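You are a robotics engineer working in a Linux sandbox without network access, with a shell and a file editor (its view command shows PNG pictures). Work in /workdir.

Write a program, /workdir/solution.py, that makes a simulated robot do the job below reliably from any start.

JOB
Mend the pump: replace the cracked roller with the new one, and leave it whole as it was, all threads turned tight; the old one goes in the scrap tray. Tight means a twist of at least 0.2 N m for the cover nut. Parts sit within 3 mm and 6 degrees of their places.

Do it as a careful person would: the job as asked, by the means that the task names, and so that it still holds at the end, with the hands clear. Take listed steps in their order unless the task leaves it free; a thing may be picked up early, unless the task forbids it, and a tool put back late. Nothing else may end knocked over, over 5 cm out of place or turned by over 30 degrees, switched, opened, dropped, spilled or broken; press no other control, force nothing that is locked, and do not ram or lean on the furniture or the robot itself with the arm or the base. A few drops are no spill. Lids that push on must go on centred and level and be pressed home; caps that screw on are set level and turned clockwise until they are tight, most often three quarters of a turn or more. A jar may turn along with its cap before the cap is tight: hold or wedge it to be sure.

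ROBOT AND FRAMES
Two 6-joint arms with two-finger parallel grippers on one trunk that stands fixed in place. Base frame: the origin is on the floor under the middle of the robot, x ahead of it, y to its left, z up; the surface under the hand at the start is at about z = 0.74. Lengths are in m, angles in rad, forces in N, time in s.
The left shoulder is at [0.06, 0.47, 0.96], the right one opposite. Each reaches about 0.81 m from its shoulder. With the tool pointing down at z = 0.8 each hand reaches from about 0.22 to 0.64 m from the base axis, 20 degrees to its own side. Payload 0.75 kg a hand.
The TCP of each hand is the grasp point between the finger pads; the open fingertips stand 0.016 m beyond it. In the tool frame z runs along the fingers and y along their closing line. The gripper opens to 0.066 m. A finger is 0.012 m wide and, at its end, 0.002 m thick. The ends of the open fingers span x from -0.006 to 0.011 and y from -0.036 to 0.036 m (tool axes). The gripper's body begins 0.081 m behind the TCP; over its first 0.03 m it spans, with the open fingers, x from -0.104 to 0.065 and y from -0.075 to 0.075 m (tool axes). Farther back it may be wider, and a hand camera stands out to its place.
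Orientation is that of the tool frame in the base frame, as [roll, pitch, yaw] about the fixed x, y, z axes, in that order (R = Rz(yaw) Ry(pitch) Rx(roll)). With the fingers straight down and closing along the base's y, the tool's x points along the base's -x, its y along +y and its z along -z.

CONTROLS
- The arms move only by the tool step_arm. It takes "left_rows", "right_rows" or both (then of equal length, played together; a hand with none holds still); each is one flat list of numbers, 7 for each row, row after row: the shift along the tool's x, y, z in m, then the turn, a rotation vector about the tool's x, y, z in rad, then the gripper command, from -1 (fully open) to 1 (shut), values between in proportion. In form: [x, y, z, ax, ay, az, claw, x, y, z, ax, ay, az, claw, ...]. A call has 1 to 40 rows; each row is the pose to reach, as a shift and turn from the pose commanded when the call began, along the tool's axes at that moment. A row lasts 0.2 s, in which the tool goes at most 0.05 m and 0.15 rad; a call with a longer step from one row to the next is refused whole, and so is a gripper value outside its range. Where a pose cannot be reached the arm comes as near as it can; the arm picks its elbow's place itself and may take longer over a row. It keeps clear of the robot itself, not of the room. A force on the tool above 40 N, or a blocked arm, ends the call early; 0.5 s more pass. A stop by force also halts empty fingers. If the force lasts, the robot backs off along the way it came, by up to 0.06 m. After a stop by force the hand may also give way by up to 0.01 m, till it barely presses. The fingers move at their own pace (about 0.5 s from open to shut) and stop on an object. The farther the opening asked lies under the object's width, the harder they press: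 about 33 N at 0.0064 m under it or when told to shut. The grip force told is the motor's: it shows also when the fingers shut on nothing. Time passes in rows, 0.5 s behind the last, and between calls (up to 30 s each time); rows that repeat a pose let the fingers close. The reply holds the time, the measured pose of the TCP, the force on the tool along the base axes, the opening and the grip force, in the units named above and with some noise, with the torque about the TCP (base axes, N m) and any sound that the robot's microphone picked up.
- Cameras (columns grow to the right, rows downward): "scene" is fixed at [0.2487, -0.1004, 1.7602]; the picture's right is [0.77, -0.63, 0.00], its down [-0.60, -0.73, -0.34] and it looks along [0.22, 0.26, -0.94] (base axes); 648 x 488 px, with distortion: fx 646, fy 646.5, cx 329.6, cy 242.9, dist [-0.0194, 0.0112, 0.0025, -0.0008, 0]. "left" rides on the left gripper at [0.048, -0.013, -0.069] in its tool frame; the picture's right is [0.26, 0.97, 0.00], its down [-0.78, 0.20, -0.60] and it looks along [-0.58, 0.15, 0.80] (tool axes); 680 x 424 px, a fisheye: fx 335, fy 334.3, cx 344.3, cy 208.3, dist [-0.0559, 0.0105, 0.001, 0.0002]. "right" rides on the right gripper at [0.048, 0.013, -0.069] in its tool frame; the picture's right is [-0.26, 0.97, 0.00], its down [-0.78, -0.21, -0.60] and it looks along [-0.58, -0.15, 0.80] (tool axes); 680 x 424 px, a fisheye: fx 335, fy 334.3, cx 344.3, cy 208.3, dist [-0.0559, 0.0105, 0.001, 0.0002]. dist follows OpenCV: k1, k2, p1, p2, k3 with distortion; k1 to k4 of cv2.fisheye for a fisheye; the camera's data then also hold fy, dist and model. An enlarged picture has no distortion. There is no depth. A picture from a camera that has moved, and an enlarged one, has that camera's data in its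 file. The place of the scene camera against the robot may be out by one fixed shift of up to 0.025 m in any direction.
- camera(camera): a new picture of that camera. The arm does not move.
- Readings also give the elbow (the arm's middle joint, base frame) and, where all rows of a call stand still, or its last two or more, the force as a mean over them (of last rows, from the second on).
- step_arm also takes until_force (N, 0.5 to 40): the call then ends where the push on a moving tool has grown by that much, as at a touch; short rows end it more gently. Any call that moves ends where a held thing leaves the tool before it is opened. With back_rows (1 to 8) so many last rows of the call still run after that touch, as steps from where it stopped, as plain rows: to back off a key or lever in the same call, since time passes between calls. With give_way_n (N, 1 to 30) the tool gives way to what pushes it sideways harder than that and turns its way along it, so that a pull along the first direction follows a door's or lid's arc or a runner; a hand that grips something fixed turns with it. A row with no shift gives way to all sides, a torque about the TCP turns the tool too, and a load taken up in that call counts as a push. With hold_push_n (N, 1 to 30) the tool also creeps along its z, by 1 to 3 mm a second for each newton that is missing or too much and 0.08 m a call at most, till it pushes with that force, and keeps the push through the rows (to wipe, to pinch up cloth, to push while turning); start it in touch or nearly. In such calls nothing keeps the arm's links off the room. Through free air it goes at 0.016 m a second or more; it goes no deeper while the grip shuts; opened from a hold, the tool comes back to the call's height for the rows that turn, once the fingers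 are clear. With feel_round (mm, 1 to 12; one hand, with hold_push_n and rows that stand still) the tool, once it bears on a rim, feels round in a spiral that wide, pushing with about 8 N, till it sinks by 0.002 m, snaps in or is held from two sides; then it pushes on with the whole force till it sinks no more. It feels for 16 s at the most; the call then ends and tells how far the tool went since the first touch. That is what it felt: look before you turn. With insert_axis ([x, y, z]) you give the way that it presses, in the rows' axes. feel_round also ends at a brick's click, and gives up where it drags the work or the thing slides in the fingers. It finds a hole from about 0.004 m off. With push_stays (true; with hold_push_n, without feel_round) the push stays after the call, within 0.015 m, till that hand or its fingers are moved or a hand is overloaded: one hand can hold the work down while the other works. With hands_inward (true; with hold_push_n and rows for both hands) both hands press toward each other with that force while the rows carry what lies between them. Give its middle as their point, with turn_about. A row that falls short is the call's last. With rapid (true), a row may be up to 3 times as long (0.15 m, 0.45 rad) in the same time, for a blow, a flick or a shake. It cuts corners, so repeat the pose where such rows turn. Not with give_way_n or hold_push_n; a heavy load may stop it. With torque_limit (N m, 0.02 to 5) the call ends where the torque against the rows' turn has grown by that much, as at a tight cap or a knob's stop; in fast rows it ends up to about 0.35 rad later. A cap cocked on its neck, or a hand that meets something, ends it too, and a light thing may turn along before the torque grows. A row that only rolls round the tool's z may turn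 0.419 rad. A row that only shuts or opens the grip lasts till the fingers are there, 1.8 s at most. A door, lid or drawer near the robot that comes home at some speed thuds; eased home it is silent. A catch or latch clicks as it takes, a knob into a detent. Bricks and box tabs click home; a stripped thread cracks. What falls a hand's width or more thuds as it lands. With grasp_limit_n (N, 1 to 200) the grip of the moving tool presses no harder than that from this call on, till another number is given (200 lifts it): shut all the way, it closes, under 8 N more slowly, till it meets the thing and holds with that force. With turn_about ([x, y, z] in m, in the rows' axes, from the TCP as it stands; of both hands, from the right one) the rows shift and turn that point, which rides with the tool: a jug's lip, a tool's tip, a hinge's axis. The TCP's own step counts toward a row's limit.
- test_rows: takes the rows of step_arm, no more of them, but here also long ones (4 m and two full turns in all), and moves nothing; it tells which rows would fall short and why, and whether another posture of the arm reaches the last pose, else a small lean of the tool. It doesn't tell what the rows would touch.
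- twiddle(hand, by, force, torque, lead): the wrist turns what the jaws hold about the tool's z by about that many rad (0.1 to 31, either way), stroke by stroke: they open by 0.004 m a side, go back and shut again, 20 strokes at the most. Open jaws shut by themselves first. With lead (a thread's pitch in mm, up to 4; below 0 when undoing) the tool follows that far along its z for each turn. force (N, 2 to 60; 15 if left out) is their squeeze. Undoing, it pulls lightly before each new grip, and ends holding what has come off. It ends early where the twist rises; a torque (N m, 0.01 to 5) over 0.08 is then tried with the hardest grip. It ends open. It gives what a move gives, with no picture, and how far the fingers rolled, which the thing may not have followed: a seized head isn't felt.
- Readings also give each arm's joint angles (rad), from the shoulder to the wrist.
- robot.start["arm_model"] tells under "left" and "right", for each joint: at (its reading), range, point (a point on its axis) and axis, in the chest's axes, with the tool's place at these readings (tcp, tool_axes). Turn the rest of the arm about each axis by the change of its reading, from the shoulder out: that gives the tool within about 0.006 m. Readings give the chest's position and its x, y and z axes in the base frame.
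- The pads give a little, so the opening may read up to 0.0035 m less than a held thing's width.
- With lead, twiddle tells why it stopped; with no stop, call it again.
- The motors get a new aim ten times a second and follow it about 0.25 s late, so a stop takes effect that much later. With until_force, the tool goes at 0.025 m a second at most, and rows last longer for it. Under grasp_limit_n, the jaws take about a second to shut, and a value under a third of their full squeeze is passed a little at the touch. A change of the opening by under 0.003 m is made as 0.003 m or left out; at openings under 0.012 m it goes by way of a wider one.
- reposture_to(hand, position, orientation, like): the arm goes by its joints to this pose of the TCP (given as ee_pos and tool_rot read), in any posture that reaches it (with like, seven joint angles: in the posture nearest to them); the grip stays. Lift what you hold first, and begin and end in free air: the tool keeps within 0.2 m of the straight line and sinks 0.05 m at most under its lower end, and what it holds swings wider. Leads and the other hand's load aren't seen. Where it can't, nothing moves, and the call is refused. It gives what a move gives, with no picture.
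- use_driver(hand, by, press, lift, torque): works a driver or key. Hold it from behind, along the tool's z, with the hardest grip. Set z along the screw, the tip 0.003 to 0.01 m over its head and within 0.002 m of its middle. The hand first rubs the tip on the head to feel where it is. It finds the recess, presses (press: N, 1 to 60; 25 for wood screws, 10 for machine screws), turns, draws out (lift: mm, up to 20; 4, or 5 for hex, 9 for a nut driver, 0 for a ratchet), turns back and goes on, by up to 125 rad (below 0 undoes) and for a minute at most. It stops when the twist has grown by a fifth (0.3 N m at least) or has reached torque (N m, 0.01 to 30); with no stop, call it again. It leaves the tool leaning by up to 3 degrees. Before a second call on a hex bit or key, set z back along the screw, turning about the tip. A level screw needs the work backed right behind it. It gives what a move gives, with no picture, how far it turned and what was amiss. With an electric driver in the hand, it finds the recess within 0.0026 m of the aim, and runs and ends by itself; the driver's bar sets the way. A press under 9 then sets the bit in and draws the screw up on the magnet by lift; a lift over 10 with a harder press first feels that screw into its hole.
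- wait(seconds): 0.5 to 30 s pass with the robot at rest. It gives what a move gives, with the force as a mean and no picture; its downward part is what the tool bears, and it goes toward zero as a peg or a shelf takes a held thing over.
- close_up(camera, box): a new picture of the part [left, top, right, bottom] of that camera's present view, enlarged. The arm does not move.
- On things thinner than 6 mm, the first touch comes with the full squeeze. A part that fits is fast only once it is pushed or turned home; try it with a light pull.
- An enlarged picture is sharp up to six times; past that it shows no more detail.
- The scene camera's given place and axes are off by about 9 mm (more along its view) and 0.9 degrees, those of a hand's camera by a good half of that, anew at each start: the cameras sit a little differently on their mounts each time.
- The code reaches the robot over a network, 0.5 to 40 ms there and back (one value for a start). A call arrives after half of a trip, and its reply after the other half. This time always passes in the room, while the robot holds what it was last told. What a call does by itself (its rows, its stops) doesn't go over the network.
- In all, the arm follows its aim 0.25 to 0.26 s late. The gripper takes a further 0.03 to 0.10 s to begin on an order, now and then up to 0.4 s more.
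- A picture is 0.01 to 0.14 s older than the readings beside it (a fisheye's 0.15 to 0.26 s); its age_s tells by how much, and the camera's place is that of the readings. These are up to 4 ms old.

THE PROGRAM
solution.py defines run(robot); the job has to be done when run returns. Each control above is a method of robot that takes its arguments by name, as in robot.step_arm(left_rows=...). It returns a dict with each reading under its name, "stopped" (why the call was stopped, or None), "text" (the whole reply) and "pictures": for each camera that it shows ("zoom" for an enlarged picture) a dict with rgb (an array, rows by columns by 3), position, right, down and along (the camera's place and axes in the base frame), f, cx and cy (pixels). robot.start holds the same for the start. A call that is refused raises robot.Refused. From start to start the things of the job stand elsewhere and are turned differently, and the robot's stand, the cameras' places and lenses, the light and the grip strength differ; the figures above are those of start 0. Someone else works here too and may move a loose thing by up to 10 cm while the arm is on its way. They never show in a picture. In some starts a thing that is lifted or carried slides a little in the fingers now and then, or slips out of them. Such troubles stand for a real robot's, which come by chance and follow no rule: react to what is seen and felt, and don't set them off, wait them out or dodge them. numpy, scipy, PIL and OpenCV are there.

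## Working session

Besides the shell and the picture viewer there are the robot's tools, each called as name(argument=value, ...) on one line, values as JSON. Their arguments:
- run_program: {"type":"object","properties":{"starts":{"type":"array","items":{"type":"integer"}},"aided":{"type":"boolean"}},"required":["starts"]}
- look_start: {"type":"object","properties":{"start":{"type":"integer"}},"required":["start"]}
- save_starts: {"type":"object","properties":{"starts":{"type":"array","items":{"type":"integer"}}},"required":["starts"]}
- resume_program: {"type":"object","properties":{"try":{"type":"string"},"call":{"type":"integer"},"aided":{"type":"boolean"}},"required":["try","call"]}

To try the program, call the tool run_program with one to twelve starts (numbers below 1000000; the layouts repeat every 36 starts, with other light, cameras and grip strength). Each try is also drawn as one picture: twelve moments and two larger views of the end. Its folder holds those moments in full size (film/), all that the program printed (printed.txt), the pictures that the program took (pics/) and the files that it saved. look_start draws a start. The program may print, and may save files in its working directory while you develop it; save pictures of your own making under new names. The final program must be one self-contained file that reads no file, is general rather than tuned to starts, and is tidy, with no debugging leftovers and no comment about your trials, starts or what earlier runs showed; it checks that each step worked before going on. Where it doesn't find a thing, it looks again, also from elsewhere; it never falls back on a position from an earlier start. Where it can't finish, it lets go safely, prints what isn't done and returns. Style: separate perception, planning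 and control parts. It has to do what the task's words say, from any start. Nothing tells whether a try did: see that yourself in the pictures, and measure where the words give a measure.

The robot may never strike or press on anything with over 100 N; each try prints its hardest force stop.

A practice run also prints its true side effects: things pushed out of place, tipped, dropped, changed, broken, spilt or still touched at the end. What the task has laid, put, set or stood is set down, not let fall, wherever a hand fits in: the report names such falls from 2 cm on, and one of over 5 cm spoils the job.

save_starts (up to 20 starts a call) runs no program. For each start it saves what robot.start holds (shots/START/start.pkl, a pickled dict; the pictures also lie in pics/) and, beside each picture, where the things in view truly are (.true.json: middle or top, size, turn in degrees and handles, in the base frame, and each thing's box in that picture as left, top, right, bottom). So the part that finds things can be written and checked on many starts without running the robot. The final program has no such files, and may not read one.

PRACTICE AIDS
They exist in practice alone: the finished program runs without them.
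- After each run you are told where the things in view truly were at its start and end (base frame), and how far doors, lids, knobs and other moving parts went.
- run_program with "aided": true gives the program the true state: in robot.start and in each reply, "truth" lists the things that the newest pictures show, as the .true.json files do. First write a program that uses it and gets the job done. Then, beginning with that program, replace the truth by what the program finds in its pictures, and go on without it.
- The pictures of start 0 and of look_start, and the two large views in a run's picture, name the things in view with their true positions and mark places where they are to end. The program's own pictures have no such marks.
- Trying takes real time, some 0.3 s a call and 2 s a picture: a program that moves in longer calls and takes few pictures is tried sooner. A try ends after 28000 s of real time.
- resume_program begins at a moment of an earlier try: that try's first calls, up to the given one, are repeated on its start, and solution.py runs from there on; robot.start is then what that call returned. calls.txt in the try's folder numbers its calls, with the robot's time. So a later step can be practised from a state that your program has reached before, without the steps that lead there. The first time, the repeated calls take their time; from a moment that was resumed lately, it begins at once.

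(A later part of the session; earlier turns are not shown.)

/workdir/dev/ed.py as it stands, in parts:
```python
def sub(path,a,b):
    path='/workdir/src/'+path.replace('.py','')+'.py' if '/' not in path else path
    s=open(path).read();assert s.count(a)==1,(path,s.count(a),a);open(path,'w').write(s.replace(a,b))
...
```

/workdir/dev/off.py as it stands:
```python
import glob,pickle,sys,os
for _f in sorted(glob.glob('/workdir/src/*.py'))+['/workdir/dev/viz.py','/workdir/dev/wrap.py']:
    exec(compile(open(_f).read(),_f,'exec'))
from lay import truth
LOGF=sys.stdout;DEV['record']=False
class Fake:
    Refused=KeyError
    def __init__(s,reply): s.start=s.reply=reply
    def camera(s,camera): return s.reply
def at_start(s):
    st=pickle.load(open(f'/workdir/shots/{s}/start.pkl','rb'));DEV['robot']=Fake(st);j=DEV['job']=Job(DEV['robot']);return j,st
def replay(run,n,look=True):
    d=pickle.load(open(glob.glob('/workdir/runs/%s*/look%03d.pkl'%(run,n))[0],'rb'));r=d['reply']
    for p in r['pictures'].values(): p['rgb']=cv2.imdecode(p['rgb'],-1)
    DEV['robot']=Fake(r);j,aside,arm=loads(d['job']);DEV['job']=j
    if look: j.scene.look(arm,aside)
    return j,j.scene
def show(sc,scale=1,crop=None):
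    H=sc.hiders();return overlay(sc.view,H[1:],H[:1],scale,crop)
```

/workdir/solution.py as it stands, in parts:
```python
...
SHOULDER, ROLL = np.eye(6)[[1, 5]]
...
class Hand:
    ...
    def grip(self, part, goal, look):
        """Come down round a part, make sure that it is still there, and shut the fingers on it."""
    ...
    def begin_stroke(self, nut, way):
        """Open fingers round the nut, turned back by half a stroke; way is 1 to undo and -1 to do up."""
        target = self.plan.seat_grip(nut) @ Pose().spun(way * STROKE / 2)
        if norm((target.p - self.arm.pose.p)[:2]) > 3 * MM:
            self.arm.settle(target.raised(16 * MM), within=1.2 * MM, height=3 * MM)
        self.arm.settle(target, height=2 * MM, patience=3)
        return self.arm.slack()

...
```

```bash
cd /workdir; cat src/h_hand.py
```

```text
# ============================================================================ control: the skills of a hand

THREAD = 6 * MM
STROKES_PER_THREAD = 36
TIGHT, TIGHT_ENOUGH = 0.32, 0.235
BORNE = 15.0
NUDGES = np.vstack([np.zeros((2, 2)), circle(1.5 * MM, 4)[[0, 2, 1, 3]]])


class Hand:
    """What one hand can do. Each skill raises Mishap where it does not come off."""

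    def __init__(self, arm, scene):
        self.arm, self.scene, self.plan = arm, scene, Planner(arm, scene)

    # ---- going and looking

    def travel(self, target):
        *way, last = self.plan.route(target) if self.scene.pump else [target]
        for pose in way:
            self.arm.move(pose, rest=0)
        self.arm.move(last, 0.02, rest=3)

    def rise(self, height):
        self.arm.move(self.plan.within_reach(self.arm.pose.raised(height)), 0.01)

    def rest(self):
        self.travel(REST[self.arm.side])

    def calibrate(self):
        """Find how the camera sits on the hand, against a background on which the fingertips show."""
        if self.arm.side in self.scene.calibration.mounts:
            return
        self.arm.set_grip(FULL_OPENING)
        fits, pictures = [], []
        for pose in self.plan.viewpoints()[:6]:
            self.travel(pose)
            fits.append(self.scene.see_mount(self.arm, pictures))
            if len(fits) > 1 and fits[-1][0] > 0.94:
                break
        self.scene.calibration.mounts[self.arm.side] = max(fits[1:], key=lambda fit: fit[0])[1]

    def search(self, *things, views=1):
        """Look from one viewpoint after another till these things have been seen, and the pump so many times."""
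        self.calibrate()
        missing = list(things)
        for pose in self.plan.viewpoints():
            self.travel(pose)
            views -= self.scene.look(self.arm)
            missing = [thing for thing in missing if not (self.scene.pump and self.scene.see_loose(thing))]
            if not missing and views <= 0:
                return
        raise Mishap(f"the {missing[0].name if missing else 'pump'} is not to be found")

    def find(self, part):
        """Look for a lost part on the board, and failing that on its pin or stud."""
        try:
            self.search(part)
        except Mishap:
            if not part.seat:
                raise
            self.over_seat(part.fitted())
            part.pose = part.seat.raised(self.offset_from_seat(part)[2])

    def look_at_pump(self, aside=None):
        if not self.scene.look(self.arm, aside):
            raise Mishap("the pump does not show")
        held = self.scene.held_by(self.arm)
        if held:
            self.check_grip(held)
            self.scene.see_in_hand(held)

    def look_at(self, thing):
        self.scene.look(self.arm)
        if not self.scene.see_on_bench(thing):
            thing.bearer = None
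            raise Mishap(f"the {thing.name} is no longer where it was")

    def close_in(self, goal, look):
        """Go to a pose that depends on what is seen, till a look from there agrees with it."""
        for _ in range(4):
            target = goal()
            self.travel(self.plan.within_reach(target))
            look()
            if norm((goal().p - target.p)[:2]) < 7 * MM:
                return
        raise Mishap("the goal keeps moving")

    def over_seat(self, part):
        self.arm.set_grip(wide_enough(part))
        self.close_in(lambda: self.plan.seat_grip(part).raised(HOVER), lambda: self.look_at_pump(part))

    # ---- taking and putting

    def check_grip(self, part):
        if abs(self.arm.opening - part.kind.width * MM) > 3 * MM:
            raise Mishap(f"the {part.name} is not in the fingers as it should be")

    def grip(self, part, goal, look):
        """Come down round a part, make sure that it is still there, and shut the fingers on it."""
        target = goal()
        self.arm.settle(target.raised(20 * MM), within=1.2 * MM, height=3 * MM)
        self.arm.settle(target)
        look()
        if norm(goal().p - target.p) > 4 * MM:
            raise Mishap(f"the {part.name} has moved")
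        self.arm.settle(goal())
        self.arm.set_grip(SHUT, 3)
        if self.arm.opening < part.kind.width * MM / 2:
            part.bearer = None
        self.check_grip(part)

    def hold(self, part):
        self.scene.put(part, self.arm, self.scene.pose_of(part))
        part.square_up()

    def foot_level(self, part):
        return self.scene.pump.inverse()(self.scene.pose_of(part).p)[2]

    def take_from_pump(self, part):
        self.over_seat(part)
        self.grip(part, lambda: self.plan.seat_grip(part), lambda: self.look_at_pump(part))
        self.hold(part)
        self.draw_off(part)

    def draw_off(self, part):
        """Lift a part straight off its pin or stud."""
        start = self.arm.pose
        for _ in range(12):
            if self.foot_level(part) > part.entry + 4 * MM:
                return self.check_grip(part)
            risen = self.arm.pose.p[2] - start.p[2]
            self.arm.move(start.raised(risen + (5 if risen < 4 * MM else 10) * MM), 0.003, rest=1)
        raise Mishap(f"the {part.name} does not come off")

    def take_from_bench(self, part, choose=None):
        """Pick a part up, by the best grasp or by one chosen for its pose; tells whether the hand stood upright."""
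        def goal():
            nonlocal chosen, seen, kind
            if part.kind is not kind or norm(part.pose.p - seen.p) > 6 * MM:
                chosen, seen, kind = choose(part.pose), part.pose, part.kind
            if not chosen:
                raise Mishap(f"there is no way to get at the {part.name}")
            turn = wrap(part.pose.yaw - seen.yaw, kind.symmetry) if kind.symmetry else 0
            return chosen.turned(UP * turn, seen.p).shifted(part.pose.p - seen.p)

        chosen = seen = kind = None
        choose = choose or partial(self.plan.grasp, part)
        if not choose(part.pose):
            self.arm.set_grip(FULL_OPENING)
            self.close_in(lambda: self.plan.overlook(part), lambda: self.look_at(part))
        self.arm.set_grip(wide_enough(part))
        self.close_in(lambda: goal().raised(HOVER), lambda: self.look_at(part))
        self.grip(part, goal, lambda: self.look_at(part))
        self.hold(part)
        self.rise(25 * MM)
        self.check_grip(part)
        return angle_between(chosen.axis, -UP) < 3 * DEG

    def stand_up(self, roller):
        """Lay the held roller down, take it by one end with the hand leaning, and set it down leaning the other way."""
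        laying = self.plan.turning_place(roller)
        self.set_down(roller, laying)
        self.take_from_bench(roller, lambda pose: end_grip(pose, laying.yaw, STEEP))
        lying, tool = self.scene.pose_of(roller), self.arm.pose
        foot = lying((0, math.copysign(18 * MM, lying.R[:, 1] @ tool.axis), 11 * MM))
        self.scene.put(roller, self.arm, Pose(foot, rot(2 * STEEP * tool.R[:, 1])))
        roller.kind = roller.standing
        self.park(roller)

    def set_down(self, part, tool):
        """Lower the held part till the ground takes it, at about this pose of the tool, and let go."""
        self.travel(self.plan.within_reach(tool.raised(22 * MM)))
        self.check_grip(part)
        self.arm.settle(tool.raised(7 * MM), within=2 * MM, height=2 * MM)
        for depth in np.arange(0, 17, 2) * MM:
            before = self.arm.pose.p[2]
            self.arm.move(tool.raised(-depth), 0.003, rest=1, free=False)
            halted = before - self.arm.pose.p[2] < 0.8 * MM and self.arm.pose.p[2] - tool.p[2] + depth > 2.5 * MM
            if halted or self.arm.force[2] > BORNE:
                break
        self.check_grip(part)
        pose = self.scene.pose_of(part)
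        self.arm.let_go(wide_enough(part))
        self.scene.put(part, BENCH, Pose(pose.p, swing(pose.axis, UP) @ pose.R))
        self.rise(HOVER)

    def park(self, part, taker=None):
        self.set_down(part, self.plan.parking(part, taker) @ part.pose.inverse())
        self.look_at(part)

    def put_in_pump(self, part, above_seat=0.0, push=6 * MM):
        """Lead the held part over its pin or stud and down to rest; push is how far the aim may lead it."""
        def tool(level, nudge=(0, 0)):
            seated = self.plan.seated(part).shifted((*nudge, level - part.seat.p[2]))
            return self.plan.within_reach(seated @ part.pose.inverse(), part.pose.p)

        rest = part.seat.p[2] + above_seat
        self.close_in(lambda: tool(self.scene.pump_height + 22 * MM), self.look_at_pump)
        for nudge in NUDGES:
            self.close_in(lambda: tool(part.entry + 12 * MM), self.look_at_pump)
            if self.lower(part, partial(tool, nudge=nudge), rest, push):
                break
            self.draw_off(part)
        else:
            raise Mishap(f"the {part.name} does not go on")
        self.check_grip(part)
        self.arm.let_go(wide_enough(part))
        part.bearer, part.pose = PUMP, part.seat.raised(above_seat)

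    def lower(self, part, tool, rest, push):
        """Go down in stages; tells whether the part got to rest rather than stood on something."""
        arm = self.arm
        ready = arm.swung(arm.joints_for(tool(part.entry - 1 * MM)), 5.5 * MM)
        arm.settle(self.scene.calibration.tool(arm.side, ready), within=0.5 * MM, patience=8)
        level = part.entry - 4 * MM
        arm.sink(self.foot_level(part) - level)
        if self.foot_level(part) > part.entry - 2 * MM:
            level -= 2.5 * MM
            arm.sink(self.foot_level(part) - level)
        while True:
            foot = self.foot_level(part)
            if foot - level > (push if foot < part.entry - 1.5 * MM else 5 * MM) or level < rest - push + 4 * MM:
                return abs(foot - rest) < 2.5 * MM
            level = min(max(level - 6 * MM, rest - 2.5 * MM), level - 2.5 * MM)
            arm.move(tool(level), 0.003, rest=1, free=False)

    def offset_from_seat(self, part):
        """How far a part is from its seat, seen from where the hand is or else from a little higher."""
        for _ in range(3):
            self.look_at_pump(part)
            offset = self.scene.see_on_pump(part)
            if offset is not None:
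                return offset
            self.rise(15 * MM)
        part.bearer = None
        raise Mishap(f"the {part.name} does not show in its place")

    def check_home(self, part):
        self.rise(20 * MM)
        offset = self.offset_from_seat(part)
        if norm(offset[:2]) > 2.5 * MM or abs(offset[2]) > 1.8 * MM:
            part.pose = part.seat.shifted(offset)
            raise Mishap(f"the {part.name} is not home")

    def get_clear(self):
        """After a mishap: leave a held part on its pin or stud or else on the board, and look at the pump afresh."""
        arm, held = self.arm, self.scene.held_by(self.arm)
        if held:
            arm.set_grip(SHUT, 2)
            foot = self.scene.pump.inverse()(self.scene.pose_of(held).p)
            if arm.opening < held.kind.width * MM / 2:
                held.bearer = None
            elif norm((foot - held.seat.p)[:2]) < 8 * MM and foot[2] < held.entry - 2 * MM:
                held.fitted()
        if not self.scene.held_by(arm):
            arm.let_go(max(arm.opening, 36 * MM))
        self.search()
        if self.scene.held_by(arm):
            self.park(held)

    # ---- turning the nuts

    def nut_height(self, nut):
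        nut.pose = nut.seat.raised(float(np.clip(self.offset_from_seat(nut)[2], 0, THREAD)))
        return nut.pose.p[2] - nut.seat.p[2]

    def begin_stroke(self, nut, way):
        """Open fingers round the nut, turned back by half a stroke; way is 1 to undo and -1 to do up."""
        target = self.plan.seat_grip(nut) @ Pose().spun(way * STROKE / 2)
        if norm((target.p - self.arm.pose.p)[:2]) > 3 * MM:
            self.arm.settle(target.raised(16 * MM), within=1.2 * MM, height=3 * MM)
        self.arm.settle(target, height=2 * MM, patience=3)
        return self.arm.slack()

    def spin(self, nut, way, strokes=4):
        """Turn a nut by some quick strokes of the wrist, with a light grip."""
        start = self.begin_stroke(nut, way)
        aims = [start + way * STROKE * third / 3 * ROLL for third in (0, 1, 2, 3, 3, 3, 2, 1, 0, 0)]
        grips = [(NUT.width - (4 if way > 0 else 2.5)) * MM] * 5 + [(NUT.width + 7) * MM] * 5
        if not self.arm.send(aims * strokes, grips * strokes, may_stop=True):
            self.arm.let_go(grips[-1])

    def unscrew(self, nut):
        """Turn a nut till it has risen by its thread and rises no more."""
        self.over_seat(nut)
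        self.arm.settle(self.plan.seat_grip(nut))
        height = self.nut_height(nut)
        for _ in range(14):
            before = height
            self.spin(nut, 1)
            self.spin(nut, 1)
            height = self.nut_height(nut)
            if height > THREAD - 1 * MM and height - before < 0.6 * MM:
                return
        raise Mishap(f"the {nut.name} does not come loose")

    def run_down(self, nut):
        """Spin a nut down to within about a turn of its seat."""
        for _ in range(12):
            left = int((self.nut_height(nut) - 1 * MM) / THREAD * STROKES_PER_THREAD)
            if left < 3:
                return
            for strokes in (min(left, 4), min(left - 4, 4)):
                if strokes > 0:
                    self.spin(nut, -1, strokes)
        raise Mishap(f"the {nut.name} does not take its thread")

    def tighten(self, nut):
        """Turn a nut stroke by stroke till it meets the cover, then slowly till it is tight."""
        bearing = False
        for _ in range(24):
            start, twist = self.begin_stroke(nut, -1), 0.0
            idle = np.mean([self.twist_after(0) for _ in range(6)]) if bearing else 0.0
            self.arm.send([start] * 3, [SHUT] * 3)
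            self.check_grip(nut)
            if bearing:
                twist = self.wring(idle)
                bearing = twist > 0.12
            else:
                aims = [start - STROKE * sixth / 6 * ROLL for sixth in range(1, 7)]
                bearing = not self.arm.send(aims, may_stop=True, torque_limit=0.15)
            self.arm.let_go((NUT.width + 7) * MM)
            if twist >= TIGHT_ENOUGH:
                nut.fitted()
                return
        raise Mishap(f"the {nut.name} does not get tight")

    def twist_after(self, turn):
        """Roll the wrist clockwise and tell the twist against it (N m)."""
        self.arm.send([self.arm.aim - turn * ROLL] * 3)
        return -self.arm.torque @ self.arm.read_pose.axis

    def wring(self, idle):
        """Twist the gripped nut in small steps till it is tight or the twist grows no more; tells the most twist."""
        twists, means = [], []
        for _ in range(int(STROKE / (1.5 * DEG))):
            twists.append(self.twist_after(1.5 * DEG) - idle)
            means.append(sum(twists[-3:]) / 3)
            if means[-1] > TIGHT or max(means) > TIGHT_ENOUGH and np.argmax(means) < len(means) - 8:
                break
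        return float(max(means))

    def tow_pump(self, nut, shift):
        """Draw or push the pump over the board by one of its nuts."""
        self.over_seat(nut)
        self.grip(nut, lambda: self.plan.seat_grip(nut), lambda: self.look_at_pump(nut))
        scene, start, place = self.scene, self.arm.pose, self.scene.pump.p
        self.arm.drag(shift)
        self.arm.let_go(wide_enough(nut))
        scene.pump = towed(scene.pump, nut, (self.arm.pose.p - start.p) * (1, 1, 0))
        scene.calibration.doubt_pump(4 * MM, 3 * DEG, scene.pump)
        try:
            self.rise(HOVER)
            self.look_at_pump()
        finally:
            scene.pump_shift = scene.pump_shift + (scene.pump.p - place) * (1, 1, 0)
```

```bash
cd /workdir; cat src/i_job.py; cat dev/wrap.py; cat sm.sh lg.sh build.py
```

```text
# ============================================================================ the job

ATTEMPTS = 6


class Job:
    """The steps of the repair. Each goes by the state of the scene, so it can be tried again."""

    def __init__(self, robot):
        start = robot.start
        chest = Pose(start["chest position"], np.array(start["chest axes"]).T)
        calibration = Calibration({side: Chain(start["arm_model"][side], chest) for side in ("left", "right")})
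        self.scene = Scene(robot, calibration)
        self.left, self.right = (Hand(Arm(robot, side, calibration), self.scene) for side in ("left", "right"))
        self.hand = self.left

    def steps(self):
        scene = self.scene
        near, far = scene.nuts
        return [("find the pump, the new roller and the scrap tray", self.survey),
                ("bring the pump within reach", partial(self.move_pump, self.left.plan.tow)),
                *((f"take off the {part.name}", partial(self.remove, part))
                  for part in (far, near, scene.cover, scene.cap, scene.plate)),
                ("take out the cracked roller", self.take_out_roller),
                *((f"fit the {part.name}", partial(self.install, part))
                  for part in (scene.spare, scene.plate, scene.cap, scene.cover)),
                (f"put on the {near.name}", partial(self.put_on, near)),
                (f"screw on the {far.name}", partial(self.screw_on, far)),
                ("leave the pump near its place", partial(self.move_pump, self.left.plan.tow_back)),
                (f"tighten the {near.name}", partial(self.screw_on, near)),
                ("put the cracked roller in the scrap tray", self.scrap)]

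    def use(self, hand):
        """Work with this hand from now on; the other one gets out of the way."""
        if hand is not self.hand:
            self.hand.rest()
            self.hand = hand
        return hand

    def survey(self):
        self.right.rest()
        self.left.search(self.scene.spare, self.scene.tray, views=3)

    def move_pump(self, plan):
        for _ in range(3):
            tow = plan()
            if tow:
                self.left.tow_pump(*tow)

    def remove(self, part):
        if part.bearer == PUMP:
            if part.kind is NUT:
                self.left.unscrew(part)
            self.left.take_from_pump(part)
            self.left.park(part)

    def find_cracked_roller(self):
        hand, scene = self.left, self.scene
        for heading in (270, 180, 225):
            hand.close_in(lambda: scene.pump @ Pose(spot(0, 0, 185).p, upright(heading * DEG)), hand.look_at_pump)
            if scene.see_rollers():
                return
        raise Mishap("no roller looks cracked")

    def take_out_roller(self):
        """The cracked roller goes straight on to the tray; after a mishap it waits till the board is clear."""
        roller = self.scene.cracked
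        if not roller.seat:
            self.find_cracked_roller()
        if roller.bearer == PUMP:
            self.left.take_from_pump(roller)
            self.scrap()

    def scrap(self):
        """Take the cracked roller to the tray; where the left hand cannot reach that, by way of the right."""
        roller = self.scene.cracked
        if roller.bearer == BENCH and self.left.plan.grasp(roller, roller.pose):
            self.left.take_from_bench(roller)
        if roller.bearer is self.left.arm and not self.left.plan.scrap_pose(roller):
            self.left.park(roller, self.right.plan)
        if roller.bearer == BENCH:
            self.use(self.right).search(roller, views=2)
            self.right.take_from_bench(roller)
        if roller.bearer is self.hand.arm:
            self.deliver(roller)
        self.use(self.left)

    def deliver(self, roller):
        hand, tray = self.hand, self.scene.tray

        def goal():
            tool = hand.plan.scrap_pose(roller)
            if not tool:
                raise Mishap("the scrap tray is out of reach")
            return tool

        hand.travel(hand.plan.within_reach(goal().raised(90 * MM)))
        hand.look_at(tray)
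        hand.set_down(roller, goal())
        roller.bearer = None
        hand.look_at(tray)
        if not self.scene.see_scrap():
            raise Mishap("the cracked roller does not show in the tray")

    def fetch(self, part):
        """Get a part into the hand, the right way up and with the hand upright over it."""
        if part.bearer == PUMP:
            return self.left.take_from_pump(part)
        for _ in range(4):
            if not self.left.take_from_bench(part):
                self.left.park(part)
            elif part.lying:
                self.left.stand_up(part)
            else:
                return None
        raise Mishap(f"there is no good hold on the {part.name}")

    def install(self, part):
        self.fetch(part)
        self.left.put_in_pump(part, push=(12 if part.kind is CAP else 6) * MM)
        self.left.check_home(part)

    def put_on(self, nut):
        if nut.bearer == PUMP:
            self.left.over_seat(nut)
        else:
            self.fetch(nut)
            self.left.put_in_pump(nut, above_seat=THREAD)
        self.left.run_down(nut)

    def screw_on(self, nut):
        self.put_on(nut)
        self.left.tighten(nut)
        self.left.check_home(nut)

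    def recover(self):
        """Get clear after a mishap and find what has been lost."""
        self.hand.get_clear()
        self.use(self.left)
        for part in self.scene.parts[::-1]:
            if part.lost:
                self.left.find(part)

    def give_up(self):
        """Free the hand: what it holds goes on the board or, with no room there, into the pump."""
        try:
            self.hand.get_clear()
        except Mishap:
            held = self.scene.held_by(self.hand.arm)
            if held:
                self.hand.put_in_pump(held)

    def attempt(self, step):
        """Try a step some times; gives the reason why it failed, or None."""
        reason = None
        for _ in range(ATTEMPTS):
            try:
                if reason:
                    self.recover()
                return step()
            except (Mishap, self.scene.robot.Refused) as mishap:
                reason = str(mishap)
        return reason

    def run(self):
        steps = self.steps()
        for number, (name, step) in enumerate(steps):
            reason = self.attempt(step)
            if reason:
                print(f"Could not {name}: {reason}. Not done: {'; '.join(name for name, _ in steps[number:])}.")
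                self.attempt(self.give_up)
                break
        else:
            print("The pump is mended and closed, and the cracked roller is in the scrap tray.")
        self.attempt(self.hand.rest)


def run(robot):
    Job(robot).run()
import pickle,time,traceback,io,os
np.set_printoptions(precision=1,suppress=True,linewidth=200)
LOGF=None;DEV=dict(job=None,n=0,truth=None,depth=0,sends=[])
def log(*a):
    global LOGF
    LOGF=LOGF or open('log.txt','w')
    print(' '*DEV['depth']+' '.join(map(str,a)),file=LOGF,flush=True)
KINDS={k:v for k,v in list(globals().items()) if isinstance(v,Kind)}
KINDS.update({k+'.lying':v.lying for k,v in KINDS.items() if v.lying})
CLASSES={k:v for k,v in list(globals().items()) if isinstance(v,type) and v.__module__==Pose.__module__}
class Pk(pickle.Pickler):
    def persistent_id(s,o):
        if o is DEV.get('robot'): return 'robot'
        if isinstance(o,View): return 'none'
        if isinstance(o,dict) and 'text' in o and 'time_s' in o: return 'reply'
        if isinstance(o,Kind): return [k for k,v in KINDS.items() if v is o][0]
        if isinstance(o,type) and CLASSES.get(o.__name__) is o: return o.__name__
class Un(pickle.Unpickler):
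    def persistent_load(s,k): return {'robot':DEV.get('robot'),'none':None,'reply':{'time_s':0}}.get(k) if k in('robot','none','reply') else KINDS.get(k) or globals()[k]
def _red(s,o):
    if CLASSES.get(type(o).__name__) is type(o) and not isinstance(o,(Kind,View)):
        import copyreg
        return copyreg._reconstructor,(type(o),object,None),o.__dict__
    return NotImplemented
Pk.reducer_override=_red
def dumps(o):
    b=io.BytesIO();Pk(b).dump(o);return b.getvalue()
def loads(b):
    o=Un(io.BytesIO(b)).load()
    for p in (o[0] if isinstance(o,tuple) else o).scene.parts: p.__dict__.setdefault('standing',p.kind)
    (o[0] if isinstance(o,tuple) else o).scene.__dict__.setdefault('pump_shift',np.zeros(3))
    return o
def nm(a):
    if isinstance(a,Part): return a.name+('' if a.kind is a.standing else '(lying)')
    if isinstance(a,tuple): return ' '.join(map(nm,a))
    if isinstance(a,Pose): return str(a.p*1000)
    if isinstance(a,np.ndarray): return str(a*1000)
    if isinstance(a,float): return '%.4f'%a
    if isinstance(a,(int,str,bool,np.bool_)) or a is None: return str(a)
    return '.'
def now(): return max(h.arm.reply['time_s'] for h in (DEV['job'].left,DEV['job'].right))
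def true_pump():
    p=[a for a in DEV['truth'] or [] if a['name']=='pump drive']
    if p: DEV['tp']=Pose(p[0]['centre'][:2]+[.75],rot_z(p[0]['yaw']*DEG))
    return DEV.get('tp')
def truth_of(part):
    sc=DEV['job'].scene
    if not DEV['truth'] or not true_pump() or part.bearer is None or not sc.pump or isinstance(part.bearer,Part): return ''
    n={'cover':'pump cover','new roller':'roller'}.get(part.name,'cover nut' if part.kind is NUT else part.name)
    c=[a for a in DEV['truth'] if a['name']==n and 'centre' in a]
    if not c: return ''
    e=sc.pump.inverse()@sc.pose_of(part);T=DEV['tp'].inverse()
    a=min(c,key=lambda a:norm(T(a['centre'])-e.p));p=T(a['centre'])-UP*a['size'][2]/2
    return 'TRUE %s y%d t%d | est %s y%d t%.1f'%((p*1000).round(0),wrap(a['yaw']*DEG-DEV['tp'].yaw)/DEG,a['tilt'],e.p*1000,e.yaw/DEG,angle_between(e.axis,UP)/DEG)
def traced(cls,names,result=False):
    for n in names.split():
        def make(f,n):
            def g(s,*a,**k):
                if not result: log('>',n,*map(nm,a),'t=%.0f'%now())
                DEV['depth']+=1;t=time.process_time()
                try: r=f(s,*a,**k)
                finally: DEV['depth']-=1
                if result: log('=',n,*map(nm,a),'->',nm(r),*(['cpu %.1f'%(time.process_time()-t)] if time.process_time()-t>2 else []),*([truth_of(a[0])] if a and isinstance(a[0],Part) else []))
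                return r
            return g
        setattr(cls,n,make(getattr(cls,n),n))
_fit=fit_body
def fit_body(body,*a,**k):
    f=_fit(body,*a,**k);DEV.setdefault('fits',[]).append(f);return f
def fitinfo(f,change=True): return '%.2f/%d'%(f.share,f.count)+(' d%s %s'%(f.change[:3]*1000,f.change[3:]/DEG) if change else '')
_fp=Scene.fit_part
def _fit_part(s,*a):
    DEV['fits']=[];r=_fp(s,*a);log('. fit',a[0].name,fitinfo(max(DEV['fits'],key=lambda f:f.count)));return r
Scene.fit_part=_fit_part
_look=Scene.look
def _l(s,arm,aside=None):
    DEV['n']+=1;DEV['fits']=[];before=dumps((DEV['job'],aside,arm))
    rob=s.robot;got={}
    class Tap:
        def camera(_,camera): got.update(rob.camera(camera=camera));DEV['truth']=got.get('truth',DEV['truth']);return got
    s.robot=Tap()
    try: r=_look(s,arm,aside)
    finally: s.robot=rob
    if DEV['n']==1: log(list(got))
    pic=dict(got['pictures'][arm.side]);pic['rgb']=cv2.imencode('.png',np.asarray(pic['rgb'],np.uint8))[1]
    if DEV.get('record',True): pickle.dump(dict(job=before,reply={**arm.reply,'truth':DEV['truth'],'pictures':{arm.side:pic}}),open('look%03d.pkl'%DEV['n'],'wb'))
    log('# look',DEV['n'],r,len(DEV['fits']),*[fitinfo(max(DEV['fits'],key=lambda f:f.count))] if DEV['fits'] else []);return r
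Scene.look=_l
_send=Arm.send
def _s(s,aims,*a,**k):
    try: return _send(s,aims,*a,**k)
    finally:
        r=s.reply;DEV['sends'].append((s.side,r['time_s'],s.aim,s.q,s.force,s.torque,0*s.ways,s.ways,s.opening));DEV['truth']=r.get('truth',DEV['truth'])
        if r['stopped'] or r.get('heard') or 'out of reach' in r['text']: log('! t=%.1f'%r['time_s'],r['stopped'],r.get('heard'),'out of reach' in r['text'],'w %.1f'%(s.opening*1000),'F',s.force)
Arm.send=_s
_settle=Arm.settle
def _st(s,T,*a,**k):
    t=s.reply['time_s']
    try: return _settle(s,T,*a,**k)
    finally:
        d=difference(s.pose,T)
        if norm(d[:2])>k.get('within',.6*MM) or DEV.get('all'): log('~ settle %.0fs'%(s.reply['time_s']-t),d[:3]*1000,d[3:]/DEG)
Arm.settle=_st
_move=Arm.move
def _mv(s,T,step=.03,rest=2,free=True):
    _move(s,T,step,rest,free)
    if step<=.003: log('v off',(s.pose.p-T.p)*1000,'z %.1f'%((s.pose.p[2]-DEV['job'].scene.pump.p[2])*1000),'F',s.force,'w %.1f'%(s.opening*1000))
Arm.move=_mv
_sk=Arm.sink
def _sink(s,d):
    a=s.pose;_sk(s,d);log('v sink %.1f'%(d*1000),(s.pose.p-a.p)*1000,'z %.1f'%((s.pose.p[2]-DEV['job'].scene.pump.p[2])*1000),'F',s.force)
Arm.sink=_sink
_dr=Arm.drag
def _drag(s,d):
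    a=s.pose;n=len(DEV['sends']);_dr(s,d);log('v drag',d*1000,(s.pose.p-a.p)*1000,'steps',len(DEV['sends'])-n,'F',[int(norm(x[4])) for x in DEV['sends'][n:]],'tilt %.1f'%(angle_between(s.pose.axis,a.axis)/DEG))
Arm.drag=_drag
_tw=Hand.twist_after
def _twist(s,t):
    r=_tw(s,t);DEV.setdefault('tw',[]).append(r);return r
Hand.twist_after=_twist
_wr=Hand.wring
def _wring(s,idle):
    DEV['tw']=[];r=_wr(s,idle);log('twists idle %.3f'%idle,' '.join('%d'%(100*(t-idle)) for t in DEV['tw']));return r
Hand.wring=_wring
traced(Hand,'search take_from_pump take_from_bench set_down park put_in_pump unscrew run_down tighten tow_pump draw_off stand_up find get_clear')
traced(Hand,'wring nut_height offset_from_seat hold lower',True)
traced(Scene,'see_on_bench see_in_hand see_rollers see_scrap',True)
traced(Planner,'parking tow tow_back scrap_pose turning_place',True)
_sm=Scene.see_mount
def _m(s,arm,e):
    r=_sm(s,arm,e);log('mount %.2f'%r[0]);return r
Scene.see_mount=_m
_steps=Job.steps
def _stp(s):
    def mk(i,name,f):
        def g():
            open('step%02d.pkl'%i,'wb').write(dumps(s)) if not os.path.exists('step%02d.pkl'%i) else 0
            log('STEP',i,name,'t=%.1f'%now())
            try: return f()
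            except Exception as e: log('MISHAP',repr(e),'t=%.0f'%now());raise
        return name,g
    return [mk(i,*x) for i,x in enumerate(_steps(s))][DEV.get('first',0):DEV.get('last',99)]
Job.steps=_stp
def run(robot):
    DEV['robot']=robot;DEV['truth']=robot.start.get('truth')
    try:
        if DEV.get('resume'):
            job=loads(open('/workdir/runs/%s/step%02d.pkl'%(DEV['resume'],DEV['first']),'rb').read())
            for h in (job.left,job.right): h.arm.read(robot.start)
        else: job=Job(robot)
        DEV['job']=job;job.run();log('END t=%.0f'%now())
    except Exception: log(traceback.format_exc());print('CRASH')
    pickle.dump(DEV['sends'],open('sends.pkl','wb'))
#!/bin/bash
# compact summary of a run call: sm.sh NNN
for d in /workdir/runs/$1_start*; do echo "== $(basename $d) $(tail -1 $d/log.txt | cut -c1-80)"; awk '/^STEP/{s=$2} /MISHAP|Traceback|Error|lower.*False|see_in_hand.*False|! t=/&&!/torque grew| pop | snap /{sub(/^ +/,"");sub(/; the commanded pose is now the measured one/,"");print "  ["s"] L"NR" "substr($0,1,150)} /= wring/{w=w" "$5} END{print "  wring"w}' $d/log.txt; done
#!/bin/bash
# compact log of a run: lg.sh NNN [from pattern]
d=$(ls -d /workdir/runs/$1* | head -1); sed -n "/${2:-STEP}/,\$p" $d/log.txt | grep -v '\. fit\|# look\|v off\|v sink\|twists\|~ settle' | cut -c1-160 | head -${3:-60}
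import glob,sys
src=''.join(open(f).read() for f in sorted(glob.glob('/workdir/src/*.py')))
for f in sys.argv[1:]: src+='\n\n'+open(f).read()
open('/workdir/solution.py','w').write(src)
compile(src,'solution.py','exec')
```

```bash
cd /workdir/dev; cat t51.py; timeout 300 python3 t51.py 2>&1 | tail -40; cat x_drop.py inj.py
```

```text
import off,re
from off import *
off.LOGF=open('/dev/null','w')
rows=[]
for d in sorted(glob.glob('/workdir/runs/03[67]_start*')):
    j=loads(open(d+'/step02.pkl','rb').read());cal=j.scene.calibration
    S=[x for x in pickle.load(open(d+'/sends.pkl','rb')) if x[0]=='left']
    st=[(int(m[1]),float(m[2])) for m in re.finditer(r'STEP (\d+) .* t=([\d.]+)',open(d+'/log.txt').read())]
    out={}
    for a,b in zip(S,S[1:]):
        if 8.4<b[1]-a[1]<12.5 and abs(b[8]-.031)<.002 and np.abs(b[2]-a[3]).max()<1e-6:
            step=[s for s,t in st if t<=b[1]][-1]
            dd=(cal.tool('left',b[3]).p-cal.tool('left',a[3]).p)*1000
            out.setdefault(step,[]).append((dd[2],norm(dd[:2])));rows.append((step,dd[2],norm(dd[:2])))
    print(d[-12:],*['| %d: z %.1f/%.1f l %.1f'%(k,np.mean([x[0] for x in v]),max(x[0] for x in v),max(x[1] for x in v)) for k,v in out.items()])
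R=np.array(rows)
for s in (2,3,12,13): print(s,np.percentile(R[R[:,0]==s,1],[0,5,50,95,100]),np.percentile(R[R[:,0]==s,2],[50,95,100]))
/036_start44 | 2: z 0.6/3.5 l 2.3 | 3: z 0.4/1.1 l 0.9 | 12: z 0.2/0.5 l 1.7 | 13: z -0.1/2.6 l 2.3
/036_start47 | 2: z 2.3/10.6 l 2.8 | 3: z 0.8/1.4 l 1.0 | 12: z 1.3/2.3 l 2.2 | 13: z 0.5/3.9 l 3.4
/036_start48 | 2: z 2.1/6.9 l 2.0 | 3: z 1.0/1.4 l 0.9 | 12: z -0.2/0.3 l 1.3 | 13: z 1.1/3.1 l 1.6
/036_start50 | 2: z 1.5/3.2 l 1.4 | 3: z 0.9/1.6 l 0.7
/036_start51 | 2: z 1.9/4.5 l 1.7
/036_start60 | 2: z 1.3/3.8 l 2.1 | 3: z 1.0/1.7 l 0.9 | 12: z 0.1/1.4 l 1.4 | 13: z -0.5/2.1 l 1.4
/036_start62 | 2: z 0.9/1.6 l 1.6 | 3: z 0.8/1.3 l 1.1 | 12: z -0.2/0.6 l 1.2 | 13: z 0.2/0.8 l 1.7
/036_start63 | 2: z 0.3/5.4 l 2.7 | 3: z 1.1/2.4 l 1.9 | 12: z 0.1/0.9 l 1.7 | 13: z 1.1/4.6 l 1.7
/036_start64 | 2: z 2.3/10.6 l 2.3 | 3: z 0.7/1.4 l 2.2 | 12: z 0.0/0.6 l 1.5 | 13: z -0.0/6.3 l 1.7
/036_start65 | 2: z 1.6/5.2 l 1.7 | 3: z 0.4/1.7 l 1.6 | 12: z 0.8/2.0 l 1.9 | 13: z 1.4/5.5 l 1.1
/036_start67 | 2: z 2.5/7.3 l 2.2 | 3: z 1.9/3.4 l 2.1 | 12: z 0.8/2.7 l 1.7 | 13: z 1.8/7.1 l 1.7
/036_start71 | 2: z 1.8/6.9 l 2.3 | 3: z 0.8/1.9 l 2.1 | 12: z 0.3/0.5 l 1.4 | 13: z 2.1/10.1 l 3.3
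037_start114 | 2: z 0.9/2.3 l 2.1 | 3: z 0.5/0.9 l 1.0 | 12: z -0.0/0.4 l 0.9 | 13: z 0.5/1.4 l 1.1
037_start116 | 2: z 1.5/5.6 l 2.0 | 3: z 0.7/1.6 l 1.4 | 12: z 0.2/0.6 l 1.0 | 13: z 0.4/3.4 l 2.2
037_start119 | 2: z 3.0/9.2 l 3.1 | 3: z 0.9/3.1 l 1.5 | 12: z 0.7/1.3 l 1.9 | 13: z 2.9/10.4 l 7.6
037_start120 | 2: z 2.6/8.9 l 2.8 | 3: z 0.9/1.5 l 1.6
037_start126 | 2: z 1.9/6.8 l 1.2 | 3: z 0.8/1.5 l 1.4 | 12: z 0.4/1.0 l 1.1 | 13: z 1.1/3.8 l 1.8
037_start132 | 2: z 1.1/3.0 l 2.4 | 3: z 0.8/1.6 l 1.4 | 12: z -0.0/0.5 l 1.9 | 13: z 0.2/2.1 l 1.7
037_start134 | 2: z 0.9/1.6 l 0.7 | 3: z 0.6/0.9 l 1.6 | 12: z 0.2/0.6 l 1.1 | 13: z 0.2/0.6 l 1.5
037_start136 | 2: z -0.2/4.5 l 1.8 | 3: z 0.6/1.4 l 1.3 | 12: z -0.1/0.1 l 0.9 | 13: z -0.5/2.9 l 1.5
037_start137 | 2: z 2.6/8.8 l 2.2 | 3: z 1.6/3.3 l 1.3 | 12: z 1.3/3.0 l 1.5 | 13: z 0.4/5.6 l 1.6
037_start143 | 2: z 2.4/7.9 l 2.8 | 3: z 0.3/0.6 l 1.3 | 12: z -0.3/-0.0 l 1.0 | 13: z 2.0/6.6 l 2.1
/037_start50 | 2: z 1.8/4.7 l 1.0 | 3: z 0.7/1.2 l 1.4 | 12: z -0.2/0.4 l 1.1 | 13: z 0.7/3.3 l 1.7
/037_start51 | 2: z 2.2/5.2 l 2.2 | 3: z 0.8/2.2 l 1.0
2 [-7.7 -3.5  1.5  6.9 10.6] [0.9 2.2 3.1]
3 [-1.  -0.1  0.8  2.   3.4] [0.6 1.6 2.2]
12 [-1.2 -0.6  0.1  1.8  3. ] [0.7 1.7 2.2]
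13 [-5.6 -2.8  0.4  5.5 10.4] [1.  2.  7.6]
def run(robot):
    DEV['robot']=robot;DEV['truth']=robot.start.get('truth');DEV['record']=False
    job=DEV['job']=loads(open('/workdir/runs/037_start114/step08.pkl','rb').read())
    for h in (job.left,job.right): h.arm.read(robot.start)
    sc,h=job.scene,job.left;arm=h.arm;rng=np.random.default_rng(SEED);out=open('drops.txt','w')
    parts=[sc.plate,sc.cap,sc.cover,*sc.nuts,sc.spare]
    for part in [parts[i] for i in rng.permutation(6)]:
        n={'cover':'pump cover','new roller':'roller'}.get(part.name,'cover nut' if part.kind is NUT else part.name)
        for k in range(4):
            try:
                h.take_from_bench(part)
                seat=h.plan.seated(part)
                T=h.plan.within_reach(seat.raised(sc.pump_height+22*MM-part.seat.p[2])@part.pose.inverse())
                poses=h.plan.route(T);arm.move(poses[0],rest=0);path=arm.line(T,.03);cut=rng.integers(0,len(path))
                at=sc.pump.inverse()(sc.calibration.tool('left',path[cut]).p)*1000
                aims=arm.against_friction(path)+[path[-1]]*8
                arm.send(aims,[SHUT]*cut+[(part.kind.width+8)*MM]*(len(aims)-cut),may_stop=True)
                part.bearer=None;arm.set_grip(.05,5);h.rest()
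                tr=robot.camera(camera='scene')['truth'];DEV['truth']=tr;P=true_pump().inverse()
                c=[a for a in tr if a['name']==n and 'centre' in a]
                known=[P.inverse()(sc.pump.inverse()(sc.pose_of(p).p)) for p in sc.parts if p.bearer in (PUMP,BENCH) and p.kind is part.kind]+(DEV.get('old',[]) if part.kind is NUT else [])
                c=[a for a in c if all(norm((np.array(a['centre'])-q)[:2])>.012 for q in known)]
                print(part.name,'from',at,'->',[((P(a['centre'])*1000).round(0),np.round(a['centre'],3).tolist(),a['tilt']) for a in c],file=out,flush=True)
                if len(c)!=1: break
                a=c[0];foot=P(a['centre'])-UP*a['size'][2]/2
                if a['tilt']>3 or abs(foot[2])>.002: DEV['old']=[np.array(a['centre'])] if part.kind is NUT else DEV.get('old',[]);break
                sc.put(part,BENCH,sc.pump@Pose(foot,rot_z(a['yaw']*DEG-DEV['tp'].yaw)))
            except Exception as e:
                print(part.name,'ERR',repr(e),file=out,flush=True);arm.set_grip(.05,5);part.bearer=None;h.rest();break
# fault injection: drop named parts once, right after they have been lifted
DROPS=DEV.setdefault('drops',{})
def inject(cls,name):
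    f=getattr(cls,name)
    def g(s,part,*a,**k):
        r=f(s,part,*a,**k)
        how=DROPS.pop((name,part.name),None)
        if how:
            height,lean=how;T=s.arm.pose.raised(height*MM);s.arm.move(T,.02)
            if lean: s.arm.move(T.turned(T.R[:,1]*lean*DEG,T(PADS)),.02)
            log('INJECT drop',part.name);s.arm.set_grip(.05,8);s.arm.move(s.plan.within_reach(s.arm.pose.raised(.05)),.02);raise Mishap('injected drop')
        return r
    setattr(cls,name,g)
inject(Hand,'take_from_bench');inject(Hand,'take_from_pump')
```

```bash
cd /workdir/dev; cat ed.py; python3 - <<'E'
from ed import *
sub('h_hand','''        """Turn a nut by some quick strokes of the wrist, with a light grip."""
        start = self.begin_stroke(nut, way)
''','''        """Turn a nut by some quick strokes of the wrist, with a light grip; the hand bears down so as not to ride up."""
        start = self.begin_stroke(nut, way) + 0.4 * self.arm.FRICTION * SHOULDER
''')
E
cd ..; python3 build.py dev/wrap.py; grep -n "0.4 \* self.arm.FRICTION" solution.py
```

```text
def sub(path,a,b):
    path='/workdir/src/'+path.replace('.py','')+'.py' if '/' not in path else path
    s=open(path).read();assert s.count(a)==1,(path,s.count(a),a);open(path,'w').write(s.replace(a,b))
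def between(path,a,b,new):
    path='/workdir/src/'+path.replace('.py','')+'.py' if '/' not in path else path
    s=open(path).read();i=s.index(a);j=s.index(b,i) if b else len(s);open(path,'w').write(s[:i]+new+s[j:])
1827:        start = self.begin_stroke(nut, way) + 0.4 * self.arm.FRICTION * SHOULDER
```

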